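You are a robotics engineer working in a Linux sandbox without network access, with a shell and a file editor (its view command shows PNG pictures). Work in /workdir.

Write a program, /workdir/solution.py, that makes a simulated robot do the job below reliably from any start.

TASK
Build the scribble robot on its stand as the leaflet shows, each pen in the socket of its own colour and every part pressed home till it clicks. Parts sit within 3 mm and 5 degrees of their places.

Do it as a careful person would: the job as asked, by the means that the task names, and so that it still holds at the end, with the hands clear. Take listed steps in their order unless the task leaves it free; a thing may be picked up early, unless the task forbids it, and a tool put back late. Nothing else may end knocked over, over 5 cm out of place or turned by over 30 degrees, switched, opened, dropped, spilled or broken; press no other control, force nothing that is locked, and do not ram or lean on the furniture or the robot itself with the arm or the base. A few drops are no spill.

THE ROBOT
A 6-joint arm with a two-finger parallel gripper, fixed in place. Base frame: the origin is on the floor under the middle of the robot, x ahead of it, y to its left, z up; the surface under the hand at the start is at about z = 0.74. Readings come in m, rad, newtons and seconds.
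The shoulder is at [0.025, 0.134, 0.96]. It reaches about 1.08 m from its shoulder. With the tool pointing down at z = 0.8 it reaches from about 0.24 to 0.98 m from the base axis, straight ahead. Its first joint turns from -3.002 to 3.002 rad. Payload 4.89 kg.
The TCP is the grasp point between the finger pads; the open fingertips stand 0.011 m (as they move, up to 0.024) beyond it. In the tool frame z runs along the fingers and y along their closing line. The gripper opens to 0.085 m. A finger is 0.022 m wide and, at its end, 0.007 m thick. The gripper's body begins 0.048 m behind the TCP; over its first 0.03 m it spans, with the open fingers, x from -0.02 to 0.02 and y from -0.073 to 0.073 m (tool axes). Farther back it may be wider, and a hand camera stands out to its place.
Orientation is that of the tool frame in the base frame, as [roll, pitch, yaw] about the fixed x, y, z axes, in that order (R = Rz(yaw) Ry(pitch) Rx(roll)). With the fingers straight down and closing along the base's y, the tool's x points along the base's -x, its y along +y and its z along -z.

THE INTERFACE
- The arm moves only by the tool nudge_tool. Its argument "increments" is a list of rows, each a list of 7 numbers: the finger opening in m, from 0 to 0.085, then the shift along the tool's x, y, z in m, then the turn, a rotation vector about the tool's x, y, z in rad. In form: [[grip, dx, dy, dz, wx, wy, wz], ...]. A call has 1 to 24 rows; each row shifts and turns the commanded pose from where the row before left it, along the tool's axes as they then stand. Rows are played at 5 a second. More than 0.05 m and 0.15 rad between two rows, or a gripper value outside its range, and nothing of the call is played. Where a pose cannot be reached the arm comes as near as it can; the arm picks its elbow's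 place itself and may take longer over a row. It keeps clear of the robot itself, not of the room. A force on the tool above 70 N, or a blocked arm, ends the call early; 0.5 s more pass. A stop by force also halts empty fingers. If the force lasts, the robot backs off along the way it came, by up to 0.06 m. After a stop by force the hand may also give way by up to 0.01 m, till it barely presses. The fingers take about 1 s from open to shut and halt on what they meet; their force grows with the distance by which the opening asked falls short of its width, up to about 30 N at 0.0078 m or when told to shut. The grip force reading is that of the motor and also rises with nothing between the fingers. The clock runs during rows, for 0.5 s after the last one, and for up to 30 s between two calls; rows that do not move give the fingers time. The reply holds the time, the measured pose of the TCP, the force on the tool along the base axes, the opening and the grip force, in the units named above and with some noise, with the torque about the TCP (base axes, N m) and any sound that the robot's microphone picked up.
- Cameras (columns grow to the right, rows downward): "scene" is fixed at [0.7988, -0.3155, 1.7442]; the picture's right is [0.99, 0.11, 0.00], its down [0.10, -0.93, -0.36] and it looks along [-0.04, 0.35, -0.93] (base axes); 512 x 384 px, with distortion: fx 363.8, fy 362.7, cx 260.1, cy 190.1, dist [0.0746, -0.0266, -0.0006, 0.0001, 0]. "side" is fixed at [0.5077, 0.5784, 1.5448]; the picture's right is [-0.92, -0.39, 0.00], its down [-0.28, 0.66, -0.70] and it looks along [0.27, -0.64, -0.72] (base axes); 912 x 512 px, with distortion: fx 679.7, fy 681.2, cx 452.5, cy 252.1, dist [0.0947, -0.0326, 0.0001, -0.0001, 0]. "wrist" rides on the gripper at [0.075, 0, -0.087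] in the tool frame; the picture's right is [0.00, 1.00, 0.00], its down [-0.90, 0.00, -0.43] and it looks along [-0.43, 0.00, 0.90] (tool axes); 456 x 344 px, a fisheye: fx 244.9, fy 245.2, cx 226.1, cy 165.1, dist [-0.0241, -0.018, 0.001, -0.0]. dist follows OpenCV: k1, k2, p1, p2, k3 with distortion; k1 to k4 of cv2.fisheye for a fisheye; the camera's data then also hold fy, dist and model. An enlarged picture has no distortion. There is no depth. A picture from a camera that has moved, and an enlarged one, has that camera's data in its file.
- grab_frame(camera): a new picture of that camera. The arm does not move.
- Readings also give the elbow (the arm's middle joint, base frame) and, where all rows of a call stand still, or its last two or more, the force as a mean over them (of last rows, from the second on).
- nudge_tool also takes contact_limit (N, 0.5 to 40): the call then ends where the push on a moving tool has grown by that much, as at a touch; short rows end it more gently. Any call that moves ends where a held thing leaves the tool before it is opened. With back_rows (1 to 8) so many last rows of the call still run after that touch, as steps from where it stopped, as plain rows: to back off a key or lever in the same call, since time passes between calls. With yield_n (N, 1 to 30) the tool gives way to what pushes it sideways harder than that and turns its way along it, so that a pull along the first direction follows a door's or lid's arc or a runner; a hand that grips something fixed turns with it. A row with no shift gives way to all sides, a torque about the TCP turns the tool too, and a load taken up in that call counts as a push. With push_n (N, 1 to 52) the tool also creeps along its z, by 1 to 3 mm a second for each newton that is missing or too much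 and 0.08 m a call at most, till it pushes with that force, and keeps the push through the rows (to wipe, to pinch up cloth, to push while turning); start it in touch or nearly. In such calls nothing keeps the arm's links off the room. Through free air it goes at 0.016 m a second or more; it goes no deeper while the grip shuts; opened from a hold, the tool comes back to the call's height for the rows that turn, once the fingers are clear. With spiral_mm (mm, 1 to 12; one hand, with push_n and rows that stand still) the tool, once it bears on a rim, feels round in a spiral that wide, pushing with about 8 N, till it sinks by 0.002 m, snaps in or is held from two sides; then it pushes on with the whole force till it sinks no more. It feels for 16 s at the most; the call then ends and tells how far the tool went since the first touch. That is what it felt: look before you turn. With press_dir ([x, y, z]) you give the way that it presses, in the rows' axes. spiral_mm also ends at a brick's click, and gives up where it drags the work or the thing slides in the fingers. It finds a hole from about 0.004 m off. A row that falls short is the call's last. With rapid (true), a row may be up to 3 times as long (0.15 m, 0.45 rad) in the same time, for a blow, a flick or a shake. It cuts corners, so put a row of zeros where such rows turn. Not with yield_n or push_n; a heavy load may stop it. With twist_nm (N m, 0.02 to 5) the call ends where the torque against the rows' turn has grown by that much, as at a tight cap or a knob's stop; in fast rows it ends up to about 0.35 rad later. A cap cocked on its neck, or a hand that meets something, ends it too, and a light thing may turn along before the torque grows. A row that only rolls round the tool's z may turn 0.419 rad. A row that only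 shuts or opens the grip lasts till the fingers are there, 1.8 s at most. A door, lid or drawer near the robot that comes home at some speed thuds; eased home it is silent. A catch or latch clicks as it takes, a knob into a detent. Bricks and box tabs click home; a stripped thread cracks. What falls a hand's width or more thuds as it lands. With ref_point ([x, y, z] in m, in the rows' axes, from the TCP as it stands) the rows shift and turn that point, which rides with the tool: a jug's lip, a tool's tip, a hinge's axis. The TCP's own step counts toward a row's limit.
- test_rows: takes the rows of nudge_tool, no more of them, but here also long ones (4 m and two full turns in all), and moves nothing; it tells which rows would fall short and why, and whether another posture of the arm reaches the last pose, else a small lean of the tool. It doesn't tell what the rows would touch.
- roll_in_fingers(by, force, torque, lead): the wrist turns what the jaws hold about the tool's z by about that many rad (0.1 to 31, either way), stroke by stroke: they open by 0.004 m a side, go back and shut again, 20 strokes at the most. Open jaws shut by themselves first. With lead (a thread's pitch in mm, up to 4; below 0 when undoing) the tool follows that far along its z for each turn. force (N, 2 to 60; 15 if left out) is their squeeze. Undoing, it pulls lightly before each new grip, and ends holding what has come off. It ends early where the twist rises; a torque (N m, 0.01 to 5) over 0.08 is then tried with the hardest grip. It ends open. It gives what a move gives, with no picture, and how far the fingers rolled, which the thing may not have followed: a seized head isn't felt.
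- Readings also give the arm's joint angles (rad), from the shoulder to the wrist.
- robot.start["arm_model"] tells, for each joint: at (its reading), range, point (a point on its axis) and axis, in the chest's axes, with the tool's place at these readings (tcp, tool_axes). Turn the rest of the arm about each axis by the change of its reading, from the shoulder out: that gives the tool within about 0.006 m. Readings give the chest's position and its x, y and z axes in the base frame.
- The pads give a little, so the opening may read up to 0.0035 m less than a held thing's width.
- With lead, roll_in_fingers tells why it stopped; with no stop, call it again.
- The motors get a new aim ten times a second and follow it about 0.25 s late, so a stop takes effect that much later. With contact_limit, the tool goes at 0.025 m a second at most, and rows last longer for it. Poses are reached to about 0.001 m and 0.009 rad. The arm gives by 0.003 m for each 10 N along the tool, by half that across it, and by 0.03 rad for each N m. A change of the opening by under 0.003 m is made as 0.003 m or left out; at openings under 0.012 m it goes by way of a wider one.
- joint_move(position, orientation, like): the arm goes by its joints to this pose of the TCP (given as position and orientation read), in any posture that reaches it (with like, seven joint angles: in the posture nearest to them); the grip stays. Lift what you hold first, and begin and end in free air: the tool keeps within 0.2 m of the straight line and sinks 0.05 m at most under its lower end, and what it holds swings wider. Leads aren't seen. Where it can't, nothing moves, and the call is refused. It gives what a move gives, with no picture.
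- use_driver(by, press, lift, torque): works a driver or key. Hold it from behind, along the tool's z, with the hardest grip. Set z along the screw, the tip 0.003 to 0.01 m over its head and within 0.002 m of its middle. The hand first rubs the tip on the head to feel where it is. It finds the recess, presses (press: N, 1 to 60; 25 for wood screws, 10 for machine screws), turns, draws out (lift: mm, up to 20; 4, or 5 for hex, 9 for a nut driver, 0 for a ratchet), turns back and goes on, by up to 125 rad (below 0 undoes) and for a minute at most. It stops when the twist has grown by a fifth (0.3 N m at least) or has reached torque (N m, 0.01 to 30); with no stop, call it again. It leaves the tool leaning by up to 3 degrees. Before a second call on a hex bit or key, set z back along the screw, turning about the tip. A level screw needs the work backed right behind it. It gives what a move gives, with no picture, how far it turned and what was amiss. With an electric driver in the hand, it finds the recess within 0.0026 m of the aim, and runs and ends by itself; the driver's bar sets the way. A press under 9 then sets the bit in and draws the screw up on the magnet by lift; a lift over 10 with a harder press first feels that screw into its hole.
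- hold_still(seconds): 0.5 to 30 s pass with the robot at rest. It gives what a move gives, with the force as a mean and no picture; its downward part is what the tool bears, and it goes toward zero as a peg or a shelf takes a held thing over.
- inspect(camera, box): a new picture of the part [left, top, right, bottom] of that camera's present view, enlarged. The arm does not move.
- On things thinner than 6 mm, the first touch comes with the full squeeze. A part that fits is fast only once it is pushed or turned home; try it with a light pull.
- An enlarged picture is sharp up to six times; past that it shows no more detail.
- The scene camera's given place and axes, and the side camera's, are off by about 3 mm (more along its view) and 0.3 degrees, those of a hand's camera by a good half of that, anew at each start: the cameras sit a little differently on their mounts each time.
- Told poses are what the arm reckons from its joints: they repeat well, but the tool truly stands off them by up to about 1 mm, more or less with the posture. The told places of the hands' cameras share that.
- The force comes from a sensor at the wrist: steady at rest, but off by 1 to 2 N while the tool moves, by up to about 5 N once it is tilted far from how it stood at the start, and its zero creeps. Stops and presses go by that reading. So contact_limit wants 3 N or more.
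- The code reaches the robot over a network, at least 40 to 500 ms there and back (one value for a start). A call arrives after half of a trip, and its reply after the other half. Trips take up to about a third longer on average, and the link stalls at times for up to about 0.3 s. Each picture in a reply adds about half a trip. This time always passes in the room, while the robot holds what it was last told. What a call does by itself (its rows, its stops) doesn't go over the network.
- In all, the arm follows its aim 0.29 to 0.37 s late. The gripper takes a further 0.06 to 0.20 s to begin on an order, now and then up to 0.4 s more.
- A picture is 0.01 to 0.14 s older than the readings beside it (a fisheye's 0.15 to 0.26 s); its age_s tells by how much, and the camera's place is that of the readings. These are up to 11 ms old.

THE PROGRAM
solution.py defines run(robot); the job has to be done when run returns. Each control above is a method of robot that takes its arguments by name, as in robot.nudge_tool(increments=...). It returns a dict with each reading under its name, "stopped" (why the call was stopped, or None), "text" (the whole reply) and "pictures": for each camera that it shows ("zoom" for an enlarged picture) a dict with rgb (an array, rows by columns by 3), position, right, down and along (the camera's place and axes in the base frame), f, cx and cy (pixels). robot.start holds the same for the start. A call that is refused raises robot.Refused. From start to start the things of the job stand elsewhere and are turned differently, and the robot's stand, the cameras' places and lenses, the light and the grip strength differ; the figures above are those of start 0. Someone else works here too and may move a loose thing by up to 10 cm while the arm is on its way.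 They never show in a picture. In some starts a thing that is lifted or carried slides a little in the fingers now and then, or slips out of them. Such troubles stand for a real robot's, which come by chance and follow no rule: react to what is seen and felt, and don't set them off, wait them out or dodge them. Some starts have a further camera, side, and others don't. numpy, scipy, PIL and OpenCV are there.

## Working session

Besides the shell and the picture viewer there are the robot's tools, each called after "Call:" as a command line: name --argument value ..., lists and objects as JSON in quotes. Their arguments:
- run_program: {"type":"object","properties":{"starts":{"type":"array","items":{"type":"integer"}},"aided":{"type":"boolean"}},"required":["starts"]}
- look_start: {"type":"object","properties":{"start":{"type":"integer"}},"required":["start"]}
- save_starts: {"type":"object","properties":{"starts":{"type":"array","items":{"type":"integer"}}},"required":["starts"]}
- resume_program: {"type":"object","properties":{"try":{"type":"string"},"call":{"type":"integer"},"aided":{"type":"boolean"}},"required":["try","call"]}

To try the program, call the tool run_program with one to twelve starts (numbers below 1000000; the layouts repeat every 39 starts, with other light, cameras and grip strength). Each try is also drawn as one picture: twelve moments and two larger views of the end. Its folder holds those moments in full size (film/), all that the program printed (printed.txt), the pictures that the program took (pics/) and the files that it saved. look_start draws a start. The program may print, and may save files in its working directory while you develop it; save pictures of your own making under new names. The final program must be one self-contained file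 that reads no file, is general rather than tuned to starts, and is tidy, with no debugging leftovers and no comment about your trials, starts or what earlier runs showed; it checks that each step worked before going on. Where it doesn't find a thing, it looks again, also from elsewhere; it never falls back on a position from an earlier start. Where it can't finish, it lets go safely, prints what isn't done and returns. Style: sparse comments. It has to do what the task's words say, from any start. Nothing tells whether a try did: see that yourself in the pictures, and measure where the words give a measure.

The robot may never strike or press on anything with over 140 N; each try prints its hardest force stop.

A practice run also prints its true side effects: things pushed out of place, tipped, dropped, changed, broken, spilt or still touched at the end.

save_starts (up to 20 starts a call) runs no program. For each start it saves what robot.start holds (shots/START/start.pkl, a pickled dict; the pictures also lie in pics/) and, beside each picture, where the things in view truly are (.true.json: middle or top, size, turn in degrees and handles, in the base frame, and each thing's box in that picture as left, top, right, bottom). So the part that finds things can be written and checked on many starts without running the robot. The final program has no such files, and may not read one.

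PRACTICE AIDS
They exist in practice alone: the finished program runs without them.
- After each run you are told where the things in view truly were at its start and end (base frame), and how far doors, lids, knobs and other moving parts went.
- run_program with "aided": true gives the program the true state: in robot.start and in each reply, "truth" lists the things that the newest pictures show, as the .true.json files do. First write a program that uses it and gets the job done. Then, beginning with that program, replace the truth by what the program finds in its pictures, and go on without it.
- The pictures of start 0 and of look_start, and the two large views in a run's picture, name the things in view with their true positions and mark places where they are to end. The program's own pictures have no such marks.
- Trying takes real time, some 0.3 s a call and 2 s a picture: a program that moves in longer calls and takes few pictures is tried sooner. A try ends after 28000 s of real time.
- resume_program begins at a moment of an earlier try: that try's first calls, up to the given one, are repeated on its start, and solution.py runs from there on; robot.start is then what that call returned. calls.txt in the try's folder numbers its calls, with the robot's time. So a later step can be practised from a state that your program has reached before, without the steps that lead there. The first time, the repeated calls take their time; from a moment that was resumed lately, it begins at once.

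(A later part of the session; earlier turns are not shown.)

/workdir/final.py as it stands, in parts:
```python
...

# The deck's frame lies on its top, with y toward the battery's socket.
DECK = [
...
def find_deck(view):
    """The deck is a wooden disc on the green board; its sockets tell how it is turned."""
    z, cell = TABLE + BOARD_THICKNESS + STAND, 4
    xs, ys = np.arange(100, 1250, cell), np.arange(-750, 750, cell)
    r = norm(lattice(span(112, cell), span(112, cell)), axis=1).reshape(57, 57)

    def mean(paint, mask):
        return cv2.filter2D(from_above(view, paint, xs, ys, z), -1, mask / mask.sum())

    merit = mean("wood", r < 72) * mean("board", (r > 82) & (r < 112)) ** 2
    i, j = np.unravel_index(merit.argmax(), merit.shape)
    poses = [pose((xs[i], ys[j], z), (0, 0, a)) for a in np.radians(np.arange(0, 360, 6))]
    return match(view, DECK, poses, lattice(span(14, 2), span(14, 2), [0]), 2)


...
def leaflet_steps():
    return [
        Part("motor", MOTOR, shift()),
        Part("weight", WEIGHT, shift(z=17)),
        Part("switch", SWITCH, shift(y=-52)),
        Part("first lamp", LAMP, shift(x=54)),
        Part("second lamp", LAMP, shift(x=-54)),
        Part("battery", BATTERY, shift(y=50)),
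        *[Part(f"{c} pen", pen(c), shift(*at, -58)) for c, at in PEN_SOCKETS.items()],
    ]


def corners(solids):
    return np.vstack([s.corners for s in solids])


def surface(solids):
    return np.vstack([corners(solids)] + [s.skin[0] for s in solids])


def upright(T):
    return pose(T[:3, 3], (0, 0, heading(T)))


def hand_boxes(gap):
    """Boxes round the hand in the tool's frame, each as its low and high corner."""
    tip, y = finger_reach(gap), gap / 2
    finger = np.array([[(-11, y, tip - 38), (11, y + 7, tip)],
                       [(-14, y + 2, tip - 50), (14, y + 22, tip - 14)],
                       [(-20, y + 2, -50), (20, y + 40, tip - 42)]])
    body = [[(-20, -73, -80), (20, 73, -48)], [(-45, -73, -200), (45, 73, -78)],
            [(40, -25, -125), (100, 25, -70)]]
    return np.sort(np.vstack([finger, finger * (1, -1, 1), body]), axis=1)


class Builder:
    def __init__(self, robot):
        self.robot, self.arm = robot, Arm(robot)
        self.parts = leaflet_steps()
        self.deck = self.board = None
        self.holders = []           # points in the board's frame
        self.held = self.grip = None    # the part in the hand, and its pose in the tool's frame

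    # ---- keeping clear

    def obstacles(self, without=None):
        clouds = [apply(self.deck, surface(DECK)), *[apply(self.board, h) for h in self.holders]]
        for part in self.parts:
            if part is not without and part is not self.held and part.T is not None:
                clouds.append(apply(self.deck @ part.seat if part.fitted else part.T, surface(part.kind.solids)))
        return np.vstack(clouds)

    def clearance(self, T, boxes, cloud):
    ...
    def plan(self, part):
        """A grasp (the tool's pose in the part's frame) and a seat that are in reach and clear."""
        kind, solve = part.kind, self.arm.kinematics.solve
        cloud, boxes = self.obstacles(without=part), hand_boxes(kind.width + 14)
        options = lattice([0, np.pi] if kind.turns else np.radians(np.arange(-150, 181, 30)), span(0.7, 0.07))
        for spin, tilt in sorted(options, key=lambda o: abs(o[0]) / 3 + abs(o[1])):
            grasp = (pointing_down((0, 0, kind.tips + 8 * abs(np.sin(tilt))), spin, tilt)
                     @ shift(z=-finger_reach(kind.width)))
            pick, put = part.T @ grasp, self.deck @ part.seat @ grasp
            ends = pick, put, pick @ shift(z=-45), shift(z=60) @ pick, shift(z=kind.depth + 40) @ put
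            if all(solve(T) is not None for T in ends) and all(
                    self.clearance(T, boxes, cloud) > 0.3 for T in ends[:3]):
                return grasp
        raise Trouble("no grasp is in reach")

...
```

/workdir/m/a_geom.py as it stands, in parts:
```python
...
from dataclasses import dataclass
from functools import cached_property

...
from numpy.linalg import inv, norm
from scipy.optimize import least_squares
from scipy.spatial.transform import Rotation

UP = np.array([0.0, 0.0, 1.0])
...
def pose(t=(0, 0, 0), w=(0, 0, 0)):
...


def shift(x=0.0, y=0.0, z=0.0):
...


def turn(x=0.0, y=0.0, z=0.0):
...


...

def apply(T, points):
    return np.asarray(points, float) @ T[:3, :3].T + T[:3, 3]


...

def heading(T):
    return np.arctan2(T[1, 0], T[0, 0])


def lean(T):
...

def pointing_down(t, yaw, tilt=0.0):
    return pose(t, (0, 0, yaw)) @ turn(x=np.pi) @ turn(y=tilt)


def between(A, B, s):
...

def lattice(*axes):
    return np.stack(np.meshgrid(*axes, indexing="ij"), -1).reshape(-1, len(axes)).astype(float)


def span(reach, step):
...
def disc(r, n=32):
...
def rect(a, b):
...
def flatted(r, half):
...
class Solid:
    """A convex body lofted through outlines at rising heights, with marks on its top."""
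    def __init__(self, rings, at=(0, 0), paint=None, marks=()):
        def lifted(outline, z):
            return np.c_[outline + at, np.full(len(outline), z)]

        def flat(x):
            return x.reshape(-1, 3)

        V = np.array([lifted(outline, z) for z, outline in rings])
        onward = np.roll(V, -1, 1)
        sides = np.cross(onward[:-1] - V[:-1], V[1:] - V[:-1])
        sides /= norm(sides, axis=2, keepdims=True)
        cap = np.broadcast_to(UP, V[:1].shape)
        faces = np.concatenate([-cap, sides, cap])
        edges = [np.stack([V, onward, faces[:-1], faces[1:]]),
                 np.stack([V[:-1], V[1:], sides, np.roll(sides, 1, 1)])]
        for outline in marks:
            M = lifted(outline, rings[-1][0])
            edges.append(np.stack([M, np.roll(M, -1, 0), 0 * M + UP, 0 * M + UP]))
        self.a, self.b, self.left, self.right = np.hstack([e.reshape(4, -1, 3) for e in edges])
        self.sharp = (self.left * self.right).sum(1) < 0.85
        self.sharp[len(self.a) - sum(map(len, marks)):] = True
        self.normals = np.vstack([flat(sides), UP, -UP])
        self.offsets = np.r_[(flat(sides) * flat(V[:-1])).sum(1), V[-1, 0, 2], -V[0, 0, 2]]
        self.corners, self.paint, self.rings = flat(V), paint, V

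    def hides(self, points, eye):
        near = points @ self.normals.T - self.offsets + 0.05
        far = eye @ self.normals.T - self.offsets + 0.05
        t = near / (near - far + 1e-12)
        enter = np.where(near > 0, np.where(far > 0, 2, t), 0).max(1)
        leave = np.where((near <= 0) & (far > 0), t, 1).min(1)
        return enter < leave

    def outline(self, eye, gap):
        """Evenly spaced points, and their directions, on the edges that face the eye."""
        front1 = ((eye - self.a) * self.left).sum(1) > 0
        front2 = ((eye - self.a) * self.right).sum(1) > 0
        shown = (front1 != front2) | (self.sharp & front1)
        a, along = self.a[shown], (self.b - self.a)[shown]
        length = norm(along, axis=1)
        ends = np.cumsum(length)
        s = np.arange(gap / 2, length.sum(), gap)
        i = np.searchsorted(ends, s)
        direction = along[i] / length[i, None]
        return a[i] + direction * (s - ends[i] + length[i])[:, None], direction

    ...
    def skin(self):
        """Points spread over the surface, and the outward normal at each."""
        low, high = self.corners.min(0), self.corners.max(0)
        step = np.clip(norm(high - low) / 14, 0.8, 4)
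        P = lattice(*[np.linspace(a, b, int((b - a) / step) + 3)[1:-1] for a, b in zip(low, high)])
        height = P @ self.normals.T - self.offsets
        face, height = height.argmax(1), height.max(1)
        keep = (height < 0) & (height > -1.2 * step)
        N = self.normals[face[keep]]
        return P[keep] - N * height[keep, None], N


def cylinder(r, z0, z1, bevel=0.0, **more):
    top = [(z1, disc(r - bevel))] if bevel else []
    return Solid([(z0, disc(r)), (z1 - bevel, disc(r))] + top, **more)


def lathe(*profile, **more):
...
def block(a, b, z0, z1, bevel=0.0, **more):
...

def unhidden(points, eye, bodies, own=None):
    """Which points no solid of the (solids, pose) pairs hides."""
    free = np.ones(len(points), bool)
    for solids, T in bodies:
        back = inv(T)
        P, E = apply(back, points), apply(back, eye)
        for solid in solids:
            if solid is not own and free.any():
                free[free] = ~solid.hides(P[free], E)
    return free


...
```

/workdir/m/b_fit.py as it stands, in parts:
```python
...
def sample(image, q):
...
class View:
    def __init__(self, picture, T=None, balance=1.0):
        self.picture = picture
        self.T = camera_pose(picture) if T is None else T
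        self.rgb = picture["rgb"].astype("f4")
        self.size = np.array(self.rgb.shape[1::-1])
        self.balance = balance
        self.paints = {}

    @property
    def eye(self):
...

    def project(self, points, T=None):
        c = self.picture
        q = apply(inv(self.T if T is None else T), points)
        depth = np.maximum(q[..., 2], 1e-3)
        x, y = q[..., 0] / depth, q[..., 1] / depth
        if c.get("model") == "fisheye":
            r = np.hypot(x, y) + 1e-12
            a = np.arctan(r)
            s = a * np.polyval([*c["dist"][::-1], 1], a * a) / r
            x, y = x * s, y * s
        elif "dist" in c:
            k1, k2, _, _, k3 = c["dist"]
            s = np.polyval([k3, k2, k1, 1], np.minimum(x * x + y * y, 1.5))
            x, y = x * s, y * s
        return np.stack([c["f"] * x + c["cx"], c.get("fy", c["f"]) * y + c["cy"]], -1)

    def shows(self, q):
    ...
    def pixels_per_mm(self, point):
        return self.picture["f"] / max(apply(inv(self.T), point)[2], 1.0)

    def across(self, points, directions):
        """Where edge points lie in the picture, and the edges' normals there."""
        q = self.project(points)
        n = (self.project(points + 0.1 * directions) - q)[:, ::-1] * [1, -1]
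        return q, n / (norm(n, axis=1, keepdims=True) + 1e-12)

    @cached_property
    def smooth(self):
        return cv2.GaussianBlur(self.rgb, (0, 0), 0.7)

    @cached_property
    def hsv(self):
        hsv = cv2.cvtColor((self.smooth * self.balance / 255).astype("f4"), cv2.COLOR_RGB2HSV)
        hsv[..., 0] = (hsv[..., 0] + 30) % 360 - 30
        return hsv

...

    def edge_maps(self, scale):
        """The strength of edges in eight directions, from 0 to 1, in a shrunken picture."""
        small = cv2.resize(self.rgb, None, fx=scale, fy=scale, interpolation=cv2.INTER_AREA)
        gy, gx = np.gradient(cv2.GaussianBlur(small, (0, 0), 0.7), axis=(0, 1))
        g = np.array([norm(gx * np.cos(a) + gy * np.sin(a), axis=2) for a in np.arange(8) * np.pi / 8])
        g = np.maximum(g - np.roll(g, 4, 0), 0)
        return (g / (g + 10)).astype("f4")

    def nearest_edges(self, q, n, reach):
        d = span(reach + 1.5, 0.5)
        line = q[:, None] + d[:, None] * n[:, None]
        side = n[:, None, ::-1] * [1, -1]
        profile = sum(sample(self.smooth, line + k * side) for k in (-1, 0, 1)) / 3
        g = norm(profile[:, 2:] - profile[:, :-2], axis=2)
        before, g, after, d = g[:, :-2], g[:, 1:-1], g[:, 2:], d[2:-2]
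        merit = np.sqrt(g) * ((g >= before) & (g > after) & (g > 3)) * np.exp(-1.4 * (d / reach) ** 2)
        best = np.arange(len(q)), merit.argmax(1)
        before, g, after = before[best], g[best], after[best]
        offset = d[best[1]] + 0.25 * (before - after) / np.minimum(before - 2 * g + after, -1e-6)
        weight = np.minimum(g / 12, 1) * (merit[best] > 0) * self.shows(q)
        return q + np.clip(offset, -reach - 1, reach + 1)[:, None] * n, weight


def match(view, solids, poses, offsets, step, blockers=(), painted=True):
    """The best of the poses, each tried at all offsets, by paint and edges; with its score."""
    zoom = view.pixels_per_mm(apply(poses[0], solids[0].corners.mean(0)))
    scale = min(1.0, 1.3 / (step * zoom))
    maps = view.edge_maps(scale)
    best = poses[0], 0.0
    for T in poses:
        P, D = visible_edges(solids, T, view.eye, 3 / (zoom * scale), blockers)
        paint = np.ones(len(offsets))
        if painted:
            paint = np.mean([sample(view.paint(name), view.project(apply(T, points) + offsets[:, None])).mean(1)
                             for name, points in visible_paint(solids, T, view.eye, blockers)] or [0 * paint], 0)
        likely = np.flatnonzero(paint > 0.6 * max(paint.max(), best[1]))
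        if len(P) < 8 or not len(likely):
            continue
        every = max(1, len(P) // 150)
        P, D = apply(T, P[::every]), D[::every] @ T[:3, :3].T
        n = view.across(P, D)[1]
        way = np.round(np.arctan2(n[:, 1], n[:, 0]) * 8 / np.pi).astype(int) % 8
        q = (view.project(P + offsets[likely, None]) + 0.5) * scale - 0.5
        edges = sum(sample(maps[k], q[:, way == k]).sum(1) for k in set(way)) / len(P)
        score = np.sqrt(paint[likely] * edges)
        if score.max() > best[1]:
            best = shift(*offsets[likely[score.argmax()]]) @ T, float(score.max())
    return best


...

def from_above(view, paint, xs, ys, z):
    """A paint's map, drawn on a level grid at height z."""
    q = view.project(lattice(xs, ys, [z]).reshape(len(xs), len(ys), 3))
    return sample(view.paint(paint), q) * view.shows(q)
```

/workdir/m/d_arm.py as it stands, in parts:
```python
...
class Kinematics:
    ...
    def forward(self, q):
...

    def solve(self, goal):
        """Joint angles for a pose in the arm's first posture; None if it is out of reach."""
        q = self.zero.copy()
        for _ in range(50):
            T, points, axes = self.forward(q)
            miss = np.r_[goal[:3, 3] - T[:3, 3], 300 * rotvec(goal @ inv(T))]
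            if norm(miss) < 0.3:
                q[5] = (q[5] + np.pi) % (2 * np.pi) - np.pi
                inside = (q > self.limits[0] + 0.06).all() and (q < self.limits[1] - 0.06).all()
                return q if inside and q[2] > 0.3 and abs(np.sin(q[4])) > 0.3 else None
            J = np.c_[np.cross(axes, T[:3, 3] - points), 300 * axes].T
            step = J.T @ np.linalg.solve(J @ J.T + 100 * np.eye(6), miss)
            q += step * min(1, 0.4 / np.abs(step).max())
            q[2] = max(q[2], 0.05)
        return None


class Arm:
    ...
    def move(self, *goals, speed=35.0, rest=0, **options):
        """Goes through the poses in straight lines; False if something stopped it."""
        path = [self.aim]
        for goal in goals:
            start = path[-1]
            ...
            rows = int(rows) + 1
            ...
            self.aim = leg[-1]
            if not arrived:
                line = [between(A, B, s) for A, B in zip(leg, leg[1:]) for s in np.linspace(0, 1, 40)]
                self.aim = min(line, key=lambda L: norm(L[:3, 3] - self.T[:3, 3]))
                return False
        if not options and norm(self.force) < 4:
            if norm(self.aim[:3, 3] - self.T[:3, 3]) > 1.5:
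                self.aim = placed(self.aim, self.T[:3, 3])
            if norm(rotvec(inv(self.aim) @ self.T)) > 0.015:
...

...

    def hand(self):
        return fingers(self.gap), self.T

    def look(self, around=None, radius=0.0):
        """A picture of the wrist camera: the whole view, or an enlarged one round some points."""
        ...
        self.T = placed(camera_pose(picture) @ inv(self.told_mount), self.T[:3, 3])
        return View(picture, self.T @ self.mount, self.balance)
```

View /workdir/v/a.png

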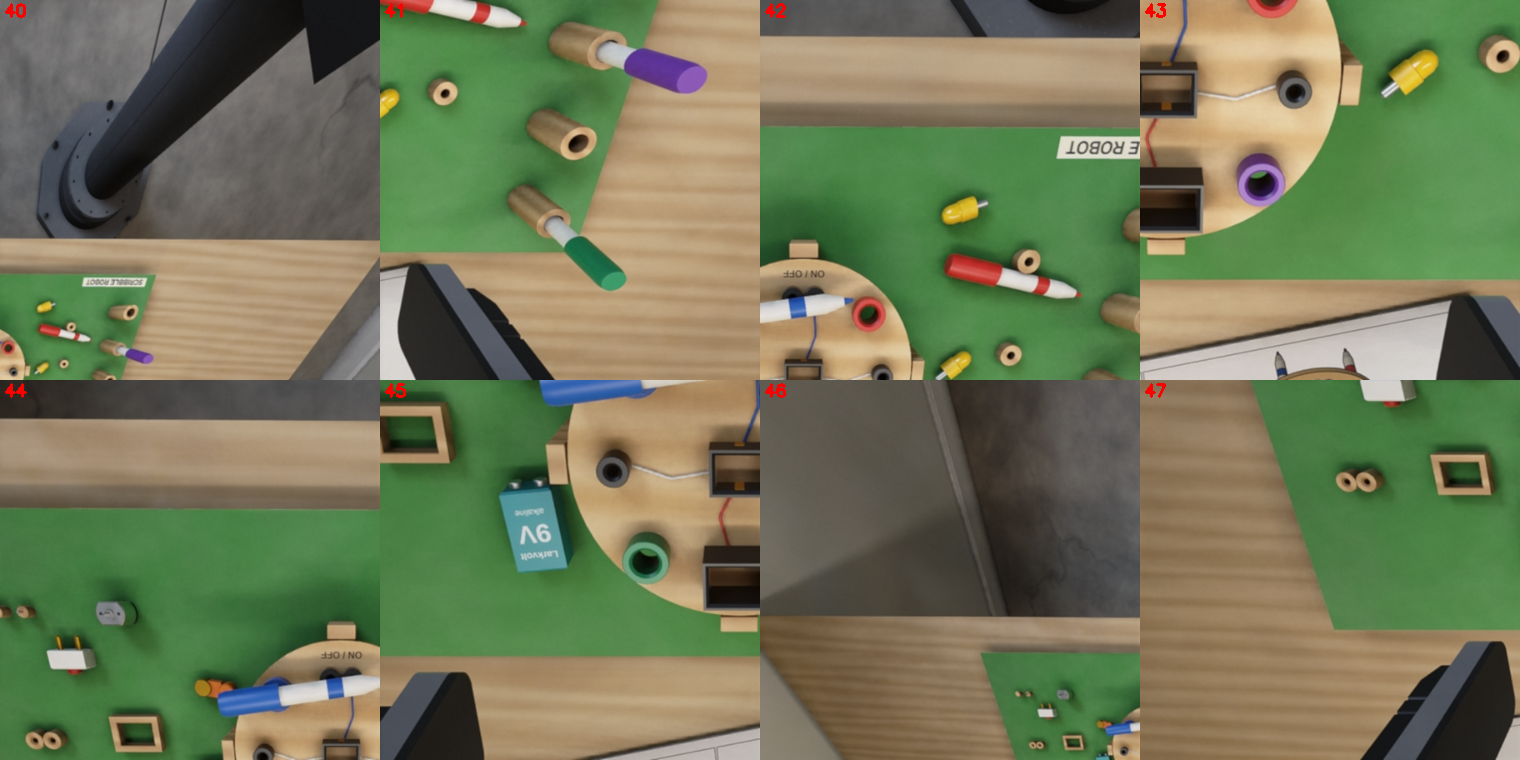

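View /workdir/start0/pics/000_side.png

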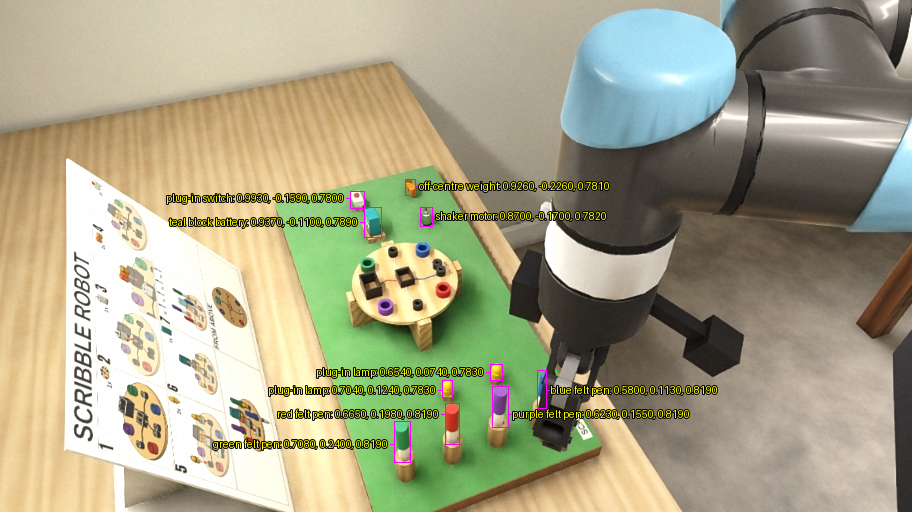

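```bash
cd /workdir && cp -r m m_old && python3 - <<'E'
import re
s=open('m/a_geom.py').read()
s=s.replace('''from scipy.optimize import least_squares
''','''from scipy.optimize import least_squares
from scipy.spatial import cKDTree
''')
s=s.replace('''def heading(T):''','''def about(point, T):
    return shift(*point) @ T @ shift(*-np.asarray(point))


def unit(v):
    return v / norm(v, axis=-1, keepdims=True)


def heading(T):''')
s=s.replace('''def pointing_down(''','''def upright(T):
    return pose(T[:3, 3], (0, 0, heading(T)))


def pointing_down(''')
s=s.replace('''def lattice(''','''def line(A, B, step):
    return [between(A, B, s) for s in np.linspace(0, 1, int(norm(A[:3, 3] - B[:3, 3]) / step) + 2)]


def lattice(''')
s=s.replace('''        sides = np.cross(onward[:-1] - V[:-1], V[1:] - V[:-1])
        sides /= norm(sides, axis=2, keepdims=True)
''','''        sides = unit(np.cross(onward[:-1] - V[:-1], V[1:] - V[:-1]))
''')
s=s.replace('''        self.corners, self.paint, self.rings = flat(V), paint, V

    def hides(self, points, eye):
        near = points @ self.normals.T - self.offsets + 0.05
''','''        self.corners, self.paint, self.middle = flat(V), paint, flat(V).mean(0)
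        self.radius = norm(self.corners - self.middle, axis=1).max()

    def hides(self, points, eye):
        hidden = (unit(points - eye) @ (self.middle - eye)) ** 2 > norm(self.middle - eye) ** 2 - self.radius ** 2
        near = points[hidden] @ self.normals.T - self.offsets + 0.05
''')
s=s.replace('''        return enter < leave
''','''        hidden[hidden] = enter < leave
        return hidden
''')
a=s.index('''        a, along = self.a[shown]''');b=s.index('''    @cached_property
    def skin''')
s=s[:a]+'''        return self.on_edges(shown, gap)

    def on_edges(self, chosen, gap):
        a, along = self.a[chosen], (self.b - self.a)[chosen]
        length = norm(along, axis=1)
        ends = np.cumsum(length)
        s = np.arange(gap / 2, length.sum(), gap)
        i = np.searchsorted(ends, s)
        direction = along[i] / length[i, None]
        return a[i] + direction * (s - ends[i] + length[i])[:, None], direction

'''+s[b:]
s=s.replace('''        return P[keep] - N * height[keep, None], N

''','''        return P[keep] - N * height[keep, None], N

    @cached_property
    def surface(self):
        P = np.vstack([self.on_edges(self.sharp, 1.5)[0], self.skin[0], self.corners])
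        return P[np.unique(np.round(P / 2), axis=0, return_index=True)[1]]

''',1)
a=s.index('def unhidden')
s=s[:a]+'''def corners(solids):
    return np.vstack([s.corners for s in solids])


def surface(bodies):
    """Points all over some bodies; a body is a list of solids with its pose."""
    return np.vstack([apply(T, s.surface) for solids, T in bodies for s in solids])


def unhidden(points, eye, bodies, own=None):
    free = np.ones(len(points), bool)
    for solids, T in bodies:
        back = inv(T)
        P, E = apply(back, points), apply(back, eye)
        for solid in solids:
            if solid is not own and free.any():
                free[free] = ~solid.hides(P[free], E)
    return free


def visible_edges(solids, T, eye, gap, blockers):
    found = []
    for solid in solids:
        edge = np.stack(solid.outline(apply(inv(T), eye), gap))
        found.append(edge[:, unhidden(apply(T, edge[0]), eye, [(solids, T)], solid)])
    edges = np.hstack(found)
    return edges[:, unhidden(apply(T, edges[0]), eye, blockers)]


def visible_paint(solids, T, eye, blockers, count=24):
    found = []
    for solid in solids:
        if solid.paint:
            P, N = solid.skin
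            P = P[(unit(apply(inv(T), eye) - P) * N).sum(1) > 0.35]
            P = P[np.random.default_rng(0).permutation(len(P))[:3 * count]]
            P = P[unhidden(apply(T, P), eye, [(solids, T), *blockers], solid)]
            if len(P) > 2:
                found.append((solid.paint, P[:count]))
    return found


def distance_to_boxes(points, boxes, T):
    """How far the nearest point is from boxes at pose T, each given by its low and high corner."""
    P = apply(inv(T), points)
    P = P[((P > boxes.min((0, 1)) - 5) & (P < boxes.max((0, 1)) + 5)).all(1)][:, None]
    return np.maximum(boxes[:, 0] - P, P - boxes[:, 1]).max(2).min(initial=5)


def box_corners(boxes):
    return (boxes[:, :1] + lattice([0, 1], [0, 1], [0, 1]) * (boxes[:, 1:] - boxes[:, :1])).reshape(-1, 3)
'''
open('m/a_geom.py','w').write(s)

s=open('m/b_fit.py').read()
s=s.replace('''    def __init__(self, picture, T=None, balance=1.0):
        self.picture = picture
''','''    """A picture, with the camera's pose, its colour balance and the bodies in front of it."""

    def __init__(self, picture, T=None, balance=1.0, blockers=()):
        self.picture, self.balance, self.blockers = picture, balance, list(blockers)
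''').replace('''        self.balance = balance
        self.paints = {}
''','''        self.maps = {}
''').replace('self.paints','self.maps').replace('''points, T=None):
        c = self.picture
        q = apply(inv(self.T if T is None else T), points)''','''points):
        c = self.picture
        q = apply(inv(self.T), points)''')
a=s.index('    def edge_maps');b=s.index('    def nearest_edges')
s=s[:a]+'''    def blobs(self, paint, near, known):
        """Where a paint shows in small patches that are none of the known bodies."""
        share, zoom = self.paint(paint).copy(), self.pixels_per_mm(near)
        for solids, T in known:
            for solid in solids:
                P = apply(T, solid.middle + (solid.corners - solid.middle) * (1 + 3 / solid.radius))
                if apply(inv(self.T), P)[:, 2].min() > 20:
                    cv2.fillConvexPoly(share, cv2.convexHull(self.project(P).astype("i4")), 0)
        return cv2.GaussianBlur(share, (0, 0), 5 * zoom) - cv2.GaussianBlur(share, (0, 0), 30 * zoom)

    def edge_maps(self, scale):
        """The strength of edges in eight directions, from 0 to 1, in a shrunken picture."""
        if scale not in self.maps:
            small = cv2.resize(self.rgb, None, fx=scale, fy=scale, interpolation=cv2.INTER_AREA)
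            gy, gx = np.gradient(cv2.GaussianBlur(small, (0, 0), 0.7), axis=(0, 1))
            g = np.array([norm(gx * np.cos(a) + gy * np.sin(a), axis=2) for a in np.arange(8) * np.pi / 8])
            g = np.maximum(g - np.roll(g, 4, 0), 0)
            self.maps[scale] = (g / (g + 10)).astype("f4")
        return self.maps[scale]

    def paint_met(self, solids, T, offsets):
        shares = [sample(self.paint(name), self.project(apply(T, P) + offsets[:, None])).mean(1)
                  for name, P in visible_paint(solids, T, self.eye, self.blockers)]
        return np.mean(shares or [np.zeros(len(offsets))], 0)

    def edges_met(self, solids, T, offsets, scale):
        gap = 3 / (scale * self.pixels_per_mm(apply(T, solids[0].middle)))
        P, D = visible_edges(solids, T, self.eye, gap, self.blockers)
        if len(P) < 8:
            return np.zeros(len(offsets))
        every = max(1, len(P) // 150)
        P, D = apply(T, P[::every]), D[::every] @ T[:3, :3].T
        n = self.across(P, D)[1]
        way = np.round(np.arctan2(n[:, 1], n[:, 0]) * 8 / np.pi).astype(int) % 8
        q = (self.project(P + offsets[:, None]) + 0.5) * scale - 0.5
        return sum(sample(self.edge_maps(scale)[k], q[:, way == k]).sum(1) for k in set(way)) / len(P)

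'''+s[b:]
a=s.index('def match(');b=s.index('def from_above')
s=s[:a]+'''def match(views, solids, poses, offsets, step, painted=True):
    """The best of the poses, each tried at all offsets, by paint and edges; with its score."""
    middle, best = apply(poses[0], solids[0].middle), (poses[0], 0.0)
    scales = [min(1.0, 1.3 / (step * view.pixels_per_mm(middle))) for view in views]
    for T in poses:
        paint = np.ones(len(offsets))
        if painted:
            paint = np.mean([view.paint_met(solids, T, offsets) for view in views], 0)
        likely = np.flatnonzero(paint > 0.6 * max(paint.max(), best[1]))
        if len(likely):
            edges = [view.edges_met(solids, T, offsets[likely], scale) for view, scale in zip(views, scales)]
            score = np.sqrt(paint[likely] * np.mean(edges, 0))
            if score.max() > best[1]:
                best = shift(*offsets[likely[score.argmax()]]) @ T, float(score.max())
    return best


def fit(views, solids, T, sigma, reach, frame=None):
    """Lays the model's edges on the pictures'; gives the pose and the share of edges met.

    sigma says how far the pose may stray along and about the axes of frame.
    """
    frame = T if frame is None else frame
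    x, local, one = np.zeros(6), inv(frame) @ T, np.eye(6)

    def body(x):
        return frame @ pose(*np.reshape(x * sigma, (2, 3))) @ local

    for stage in range(7):
        rows, B = [np.zeros((0, 9))], body(x)
        for view in views:
            zoom = view.pixels_per_mm(frame[:3, 3])
            pixels = [*np.geomspace(max(reach * zoom, 2.5), 2.5, 5), 2.0, 2.0][stage]
            P, D = visible_edges(solids, B, view.eye, 4 / zoom, view.blockers)
            q, n = view.across(apply(B, P), D @ B[:3, :3].T)
            shown = view.shows(q)
            if shown.sum() < 12:
                return T, 0.0
            P, n = P[shown], n[shown]
            q, weight = view.nearest_edges(q[shown], n, pixels)
            misses = [((view.project(apply(body(x + e), P)) - q) * n).sum(1) for e in (0, *1e-3 * one)]
            rows.append(np.c_[weight, np.full(len(P), pixels), np.transpose(misses)])
        weight, pixels, r, *varied = np.vstack(rows).T
        J, step = 1e3 * (varied - r).T, np.zeros(6)
        for _ in range(8):
            w = 0.1 * weight / (1 + ((r + J @ step) / (0.35 * pixels)) ** 2) ** 2
            step = -np.linalg.solve(J.T @ (J * w[:, None]) + one, J.T @ (w * r) + x)
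        x = x + step
    return body(x), float(np.mean((weight > 0.3) & (np.abs(r + J @ step) < 1.2)))


'''+s[b:]
s=s.replace('rows, B = [np.zeros((0, 9))], body(x)','rows, B = [], body(x)')
open('m/b_fit.py','w').write(s)
E
cat > m/c_kit.py <<'E'


# ---------------------------------------------------------------- the kit

TABLE = 740.0
BOARD = np.array([600.0, 290.0, 25.0])
ON_STAND = shift(0, 10, 59)     # the deck in the frame of the board's top
OVERHEAD = 122.0                # nothing on the board is higher than this
PEN_SOCKETS = {"purple": (-42, 42), "green": (42, 42), "blue": (42, -42), "red": (-42, -42)}

# The deck's frame lies on its top, with y toward the battery's socket.
DECK = [
    Solid([(-10, disc(75, 96)), (0, disc(75, 96))], paint="wood"),
    block(25.8, 20.8, 0, 13, marks=[rect(23.3, 18.3)]),
    block(32.3, 23.3, 0, 20, at=(0, 50), marks=[rect(29.8, 20.8)]),
    *[cylinder(7, 0, 11, at=(x, 0), paint="black", marks=[disc(4.2)]) for x in (-54, 54)],
    *[cylinder(7, 0, 11, at=(x, -52), paint="black", marks=[disc(3.45)]) for x in (-7, 7)],
    *[cylinder(10.5, 0, 12, at=at, paint=c, marks=[disc(7.5)]) for c, at in PEN_SOCKETS.items()],
]
STAND = [*[block(25, 20, -59, -3, at=(x, 0)) for x in (-72.5, 72.5)],
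         *[block(20, 25, -59, -3, at=(0, y)) for y in (-72.5, 72.5)]]


def finger_reach(gap):
    return np.sqrt(57 ** 2 - max(gap / 2 - 5, 0) ** 2) - 32.7


def fingers(gap):
    tip, solids = finger_reach(gap), []
    for side in (-1, 1):
        solids.append(block(22.6, 7.6, tip - 38, tip + 0.3, at=(0, side * (gap / 2 + 3.5))))
        solids.append(block(28, 40, -60, tip - 12, at=(0, side * (gap / 2 + 24))))
    return solids


def hand_boxes(narrow, wide):
    """Boxes round the hand and its camera in the tool's frame, for all openings between two."""
    tip, inner, y = finger_reach(narrow), narrow / 2, wide / 2
    finger = np.array([[(-11, inner, tip - 38), (11, y + 7, tip)],
                       [(-14, inner + 2, tip - 50), (14, y + 22, tip - 14)],
                       [(-20, inner + 2, -50), (20, y + 40, tip - 42)]])
    body = [[(-23, -75, -80), (23, 75, -46)], [(-48, -75, -200), (48, 75, -76)],
            [(40, -28, -128), (103, 28, -67)], [(-83, -38, -165), (-40, 38, -106)]]
    return np.sort(np.vstack([finger, finger * (1, -1, 1), body]), axis=1)


@dataclass
class Grasp:
    tool: np.ndarray    # the tool's pose in the part's frame
    width: float
    opening: float


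@dataclass
class Kind:
    solids: list        # in a frame that lies on the board while the part is in its holder
    turns: int          # how many turns about z look alike; 0 if it is round
    holds: list         # a point between the pads (x, z), the jaws' turn about z, the width there
    nose: float         # height of the end that goes in first
    depth: float        # how far that end goes in
    holder: list
    stands: bool = False
    play: float = 0.003     # how far it may lean in its holder

    @property
    def sides(self):
        """The ways it can lie: upright, on a flank, upside down, on an end."""
        sides = [turn(x=a * np.pi) for a in (0, 0.5, -0.5, 1)] + [turn(y=np.pi / 2)]
        return sides if self.turns else sides[:2]

    def alike(self, T):
        if self.turns:
            return [T @ turn(z=2 * np.pi * i / self.turns) for i in range(self.turns)]
        level = np.arctan2(T[2, 1], T[2, 0]) if lean(T) > 0.3 else 0
        return [T @ turn(z=level + a) for a in sorted(np.radians(range(-150, 181, 30)), key=abs)]

    @cached_property
    def grasps(self):
        """All grasps, the straight and deep ones first."""
        bites = (6, 0), (4, 0), (2, 0), (4, 3), (4, -3), (3, 6), (3, -6), (1.5, 6), (1.5, -6)
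        tilts = np.radians(np.arange(-175, 181, 5))
        found = []
        for rank, (x, z, spin, width) in enumerate(self.holds):
            for side, tilt in lattice([0, np.pi] if self.turns == 1 else [0], tilts):
                hold = pointing_down((x, 0, z), spin + side, tilt)
                for deep, aside in bites:
                    tool = hold @ shift(aside, 0, deep - finger_reach(width))
                    cost = abs(tilt) + 0.3 * rank + 0.05 * side + 0.06 * (6 - deep) + 0.02 * abs(aside)
                    found += [(cost, Grasp(tool, width, width + 14)), (cost + 0.25, Grasp(tool, width, width + 7))]
        return [grasp for _, grasp in sorted(found, key=lambda f: f[0])]


CAN, CAN_END, CROSSWISE = flatted(10, 7.5), flatted(9.2, 6.7), np.pi / 2
MOTOR = Kind([
    Solid([(24.2, CAN), (25, CAN_END)], paint="white", marks=[disc(1.05, 12) + (x, 0) for x in (-6.2, 6.2)]),
    Solid([(5, CAN), (24.2, CAN)]), Solid([(0, CAN_END), (0.8, CAN), (5, CAN)]),
    cylinder(3, 25, 26.9), cylinder(1, 26.9, 34.1),
], 2, [(0, 21.5, 0, 15), (0, 21.5, CROSSWISE, 20), (0, 13, 0, 15), (0, 13, CROSSWISE, 20)], 0, 13, [], True)
WEIGHT = Kind([
    cylinder(6, 10.6, 22.6, 1, paint="orange"), cylinder(6.5, 11.6, 22.6, 0.7, at=(17.9, 0), paint="yellow"),
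    block(10.4, 11.9, 12.8, 20.5, at=(9.7, 0), paint="orange"),
], 1, [(0, 17.5, 0, 12), (9.2, 17, CROSSWISE, 30.4), (17.9, 17, 0, 13)], 10.6, 6.5,
    [cylinder(4, 0, 10.5, at=(x, 0)) for x in (0, 18)], True)
SWITCH = Kind([
    block(26, 16, 12.1, 24.5, 0.8, paint="white"), cylinder(5, 24.5, 28.5, 0.8, paint="red"),
    *[cylinder(2, 3, 12.1, at=(x, 0)) for x in (-7, 7)],
], 2, [(0, 19, 0, 16), (0, 19, CROSSWISE, 26)], 3, 8, [cylinder(7, 0, 11, at=(x, 0)) for x in (-7, 7)])
LAMP = Kind([
    cylinder(7, 10.8, 21.8, 0.6, paint="yellow"),
    lathe((21.8, 6.5), (26.5, 6.35), (30.3, 5.6), (30.9, 5.15), (33.5, 2.55), paint="yellow"),
    cylinder(2.75, 2.3, 10.8),
], 0, [(0, 18.5, 0, 14)], 2, 9, [cylinder(8.2, 0, 10.5)])
BATTERY = Kind([
    block(26.5, 17.5, 2.8, 48, 1.2, paint="teal"), *[cylinder(3.2, 0, 2.8, at=(x, 0)) for x in (-6.35, 6.35)],
], 2, [(0, 32, 0, 17.5), (0, 40, 0, 17.5), (0, 38, CROSSWISE, 26.5), (0, 20, CROSSWISE, 26.5)], 0, 20,
    [block(37.7, 28.7, 0, 10)], True)


def pen(colour):
    return Kind([
        lathe((70, 8), (104, 8), (108, 7), paint=colour), cylinder(6, 40, 70, paint="white"),
        cylinder(6, 30, 40), lathe((0, 1.3), (18.2, 6), (30, 6)),
    ], 0, [(0, 88, 0, 16), (0, 98, 0, 16), (0, 52, 0, 12), (0, 30, 0, 12)], 0, 70,
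        [cylinder(11.5, 0, 41.9)], play=0.04)


@dataclass(eq=False)
class Part:
    name: str
    kind: Kind
    seat: np.ndarray            # its place in the deck's frame
    T: np.ndarray = None        # where it lies; None while it is lost or in the hand
    home: np.ndarray = None     # its holder's place in the board's frame
    fitted: bool = False


def leaflet_steps():
    return [
        Part("motor", MOTOR, shift()),
        Part("weight", WEIGHT, shift(z=17)),
        Part("switch", SWITCH, shift(y=-52)),
        Part("first lamp", LAMP, shift(x=54)),
        Part("second lamp", LAMP, shift(x=-54)),
        Part("battery", BATTERY, shift(y=50)),
        *[Part(f"{c} pen", pen(c), shift(*at, -58)) for c, at in PEN_SOCKETS.items()],
    ]


# ---------------------------------------------------------------- finding things in pictures

def find_deck(view):
    """The deck is a wooden disc on the green board; its sockets tell how it is turned."""
    z, cell = TABLE + BOARD[2] + ON_STAND[2, 3], 4
    xs, ys = np.arange(100, 1250, cell), np.arange(-750, 750, cell)
    r = norm(lattice(span(112, cell), span(112, cell)), axis=1).reshape(57, 57)

    def mean(paint, mask):
        return cv2.filter2D(from_above(view, paint, xs, ys, z), -1, mask / mask.sum())

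    merit = mean("wood", r < 72) * mean("board", (r > 82) & (r < 112)) ** 2
    i, j = np.unravel_index(merit.argmax(), merit.shape)
    poses = [pose((xs[i], ys[j], z), (0, 0, a)) for a in np.radians(np.arange(0, 360, 6))]
    return match([view], DECK, poses, lattice(span(14, 2), span(14, 2), [0]), 2)


def peaks(points, merit, least, apart):
    """The points of most merit, the best first."""
    points, merit = points[merit > least], merit[merit > least]
    while len(points):
        best = points[merit.argmax()]
        yield best
        far = norm(points - best, axis=1) > apart
        points, merit = points[far], merit[far]


def find_standing(kind, view, board):
    """Poses on the board, with scores, at which a part of this kind seems to stand upright."""
    key = kind.solids[0]
    grid = lattice(span(BOARD[0] / 2, 2), span(BOARD[1] / 2, 2), [key.middle[2]])
    grid = grid[norm(grid[:, :2] - ON_STAND[:2, 3], axis=1) > 90]
    merit = sample(view.blobs(key.paint, board[:3, 3], []), view.project(apply(board, grid)))
    yaws = np.radians(np.arange(-90, 360 / kind.turns - 90, 15)) if kind.turns else [0]
    for x, y, z in islice(peaks(grid, merit, 0.12, 22), 8):
        poses = [board @ pose((x, y, 0), (0, 0, a)) for a in yaws]
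        T, score = match([view], kind.solids, poses, lattice(span(16, 1.3), span(16, 1.3), [0]), 1.3)
        ring = apply(T, np.c_[disc(28), np.full(32, z)])
        yield T, score * (1 - sample(view.paint(key.paint), view.project(ring)).mean()) ** 2


def find_lying(kind, views, spot):
    """The pose of a part whose paint shows at a spot, whichever way it lies; with a score."""
    solids, middle, found = kind.solids, kind.solids[0].middle, []
    cube = lattice(*[[-1, 0, 1]] * 3)
    for side in kind.sides:
        for half in (0, 180):
            yaws = np.radians(half + np.arange(0, 180, 15)) if kind.turns or lean(side) else [0]
            poses = [pose(spot, (0, 0, a)) @ side @ shift(*-middle) for a in yaws]
            found.append(match(views, solids, poses, lattice(*[span(12, 2.4)] * 3), 2.4))
    best = found[0][0], 0.0
    for T, _ in sorted(found, key=lambda f: -f[1])[:4]:
        for angle, step in ((0.25, 1.8), (0.2, 1.4), (0.1, 1.0), (0.05, 0.6)):
            poses = [about(apply(T, middle), pose(w=angle * w)) @ T for w in cube if np.abs(w).sum() < 3]
            T, _ = match(views, solids, poses, lattice(*[span(2 * step, step)] * 3), step)
        T, share = fit(views, solids, T, (2, 2, 2, 0.06, 0.06, 0.06), 0.8, shift(*apply(T, middle)))
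        score = np.sqrt(share * match(views, solids, [T], np.zeros((1, 3)), 0.5)[1])
        best = max(best, (T, score), key=lambda f: f[1])
    return best
E
sed -i 's/^from functools import cached_property/from functools import cached_property\nfrom itertools import islice, product/' m/a_geom.py
python3 - <<'E'
s=open('/workdir/m/d_arm.py').read()
s=s.replace('''    def solve(self, goal):''','''    def wrist(self, q):
        """The middles of the three wrist joints in the tool's frame."""
        T, points, _ = self.forward(q)
        return apply(inv(T), points[3:])

    def solve(self, goal):''')
s=s.replace("abs(np.sin(q[4])) > 0.3","np.sin(q[4]) * np.sin(self.zero[4]) > 0.3")
s=s.replace('''            if not arrived:
                line = [between(A, B, s) for A, B in zip(leg, leg[1:]) for s in np.linspace(0, 1, 40)]
                self.aim = min(line, key=lambda L: norm(L[:3, 3] - self.T[:3, 3]))
                return False
''','''            if not arrived:
                passed = [T for A, B in zip(leg, leg[1:]) for T in line(A, B, 0.2)]
                self.aim = min(passed, key=lambda T: norm(T[:3, 3] - self.T[:3, 3]))
                if "contact_limit" not in options or self.gap < 4:
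                    self.aim = self.T
                return False
''')
s=s.replace('''    def hand(self):
        return fingers(self.gap), self.T

''','')
s=s.replace('''    def look(self, around=None, radius=0.0):''','''    def look(self, around=None, radius=0.0, blockers=()):''')
s=s.replace("return View(picture, self.T @ self.mount, self.balance)","return View(picture, self.T @ self.mount, self.balance, [(fingers(self.gap), self.T), *blockers])")
open('/workdir/m/d_arm.py','w').write(s)
E
grep -h "STOP" runs/018_*/trace.txt | cut -c1-260 | head; python3 - <<'E'
import pickle
s=pickle.load(open('/workdir/shots/0/start.pkl','rb'));print(s['arm_model']['at'],s['arm_model']['axis'])
E
```

```text
    t294 [-161.86   20.54  121.37] [-0.3 -0.   0.3] F [0.0, 0.0, -0.5] gap 0.0 heard: thud !STOP stopped in row 9: the held thing left the tool; the commanded pose is now the measured one
    t322 12 [-202.96   67.19   37.42] [-0.   0.  -0.3] F [-0.2, 0.0, 0.3] gap 0.0 !STOP stopped in row 2: the held thing left the tool; the commanded pose is now the measured one
[0.25325, 0.08954, 0.0, 1.62717, 1.71705, 1.57115, 0.25237] [[0.0, 0.0, 1.0], [-0.2505, 0.9681, 0.0], [0.0, 0.0, 0.0], [-0.2505, 0.9681, 0.0], [0.2505, -0.9681, 0.0], [-0.9681, -0.2505, -0.0004], [0.0005, -0.0002, -1.0]]
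```

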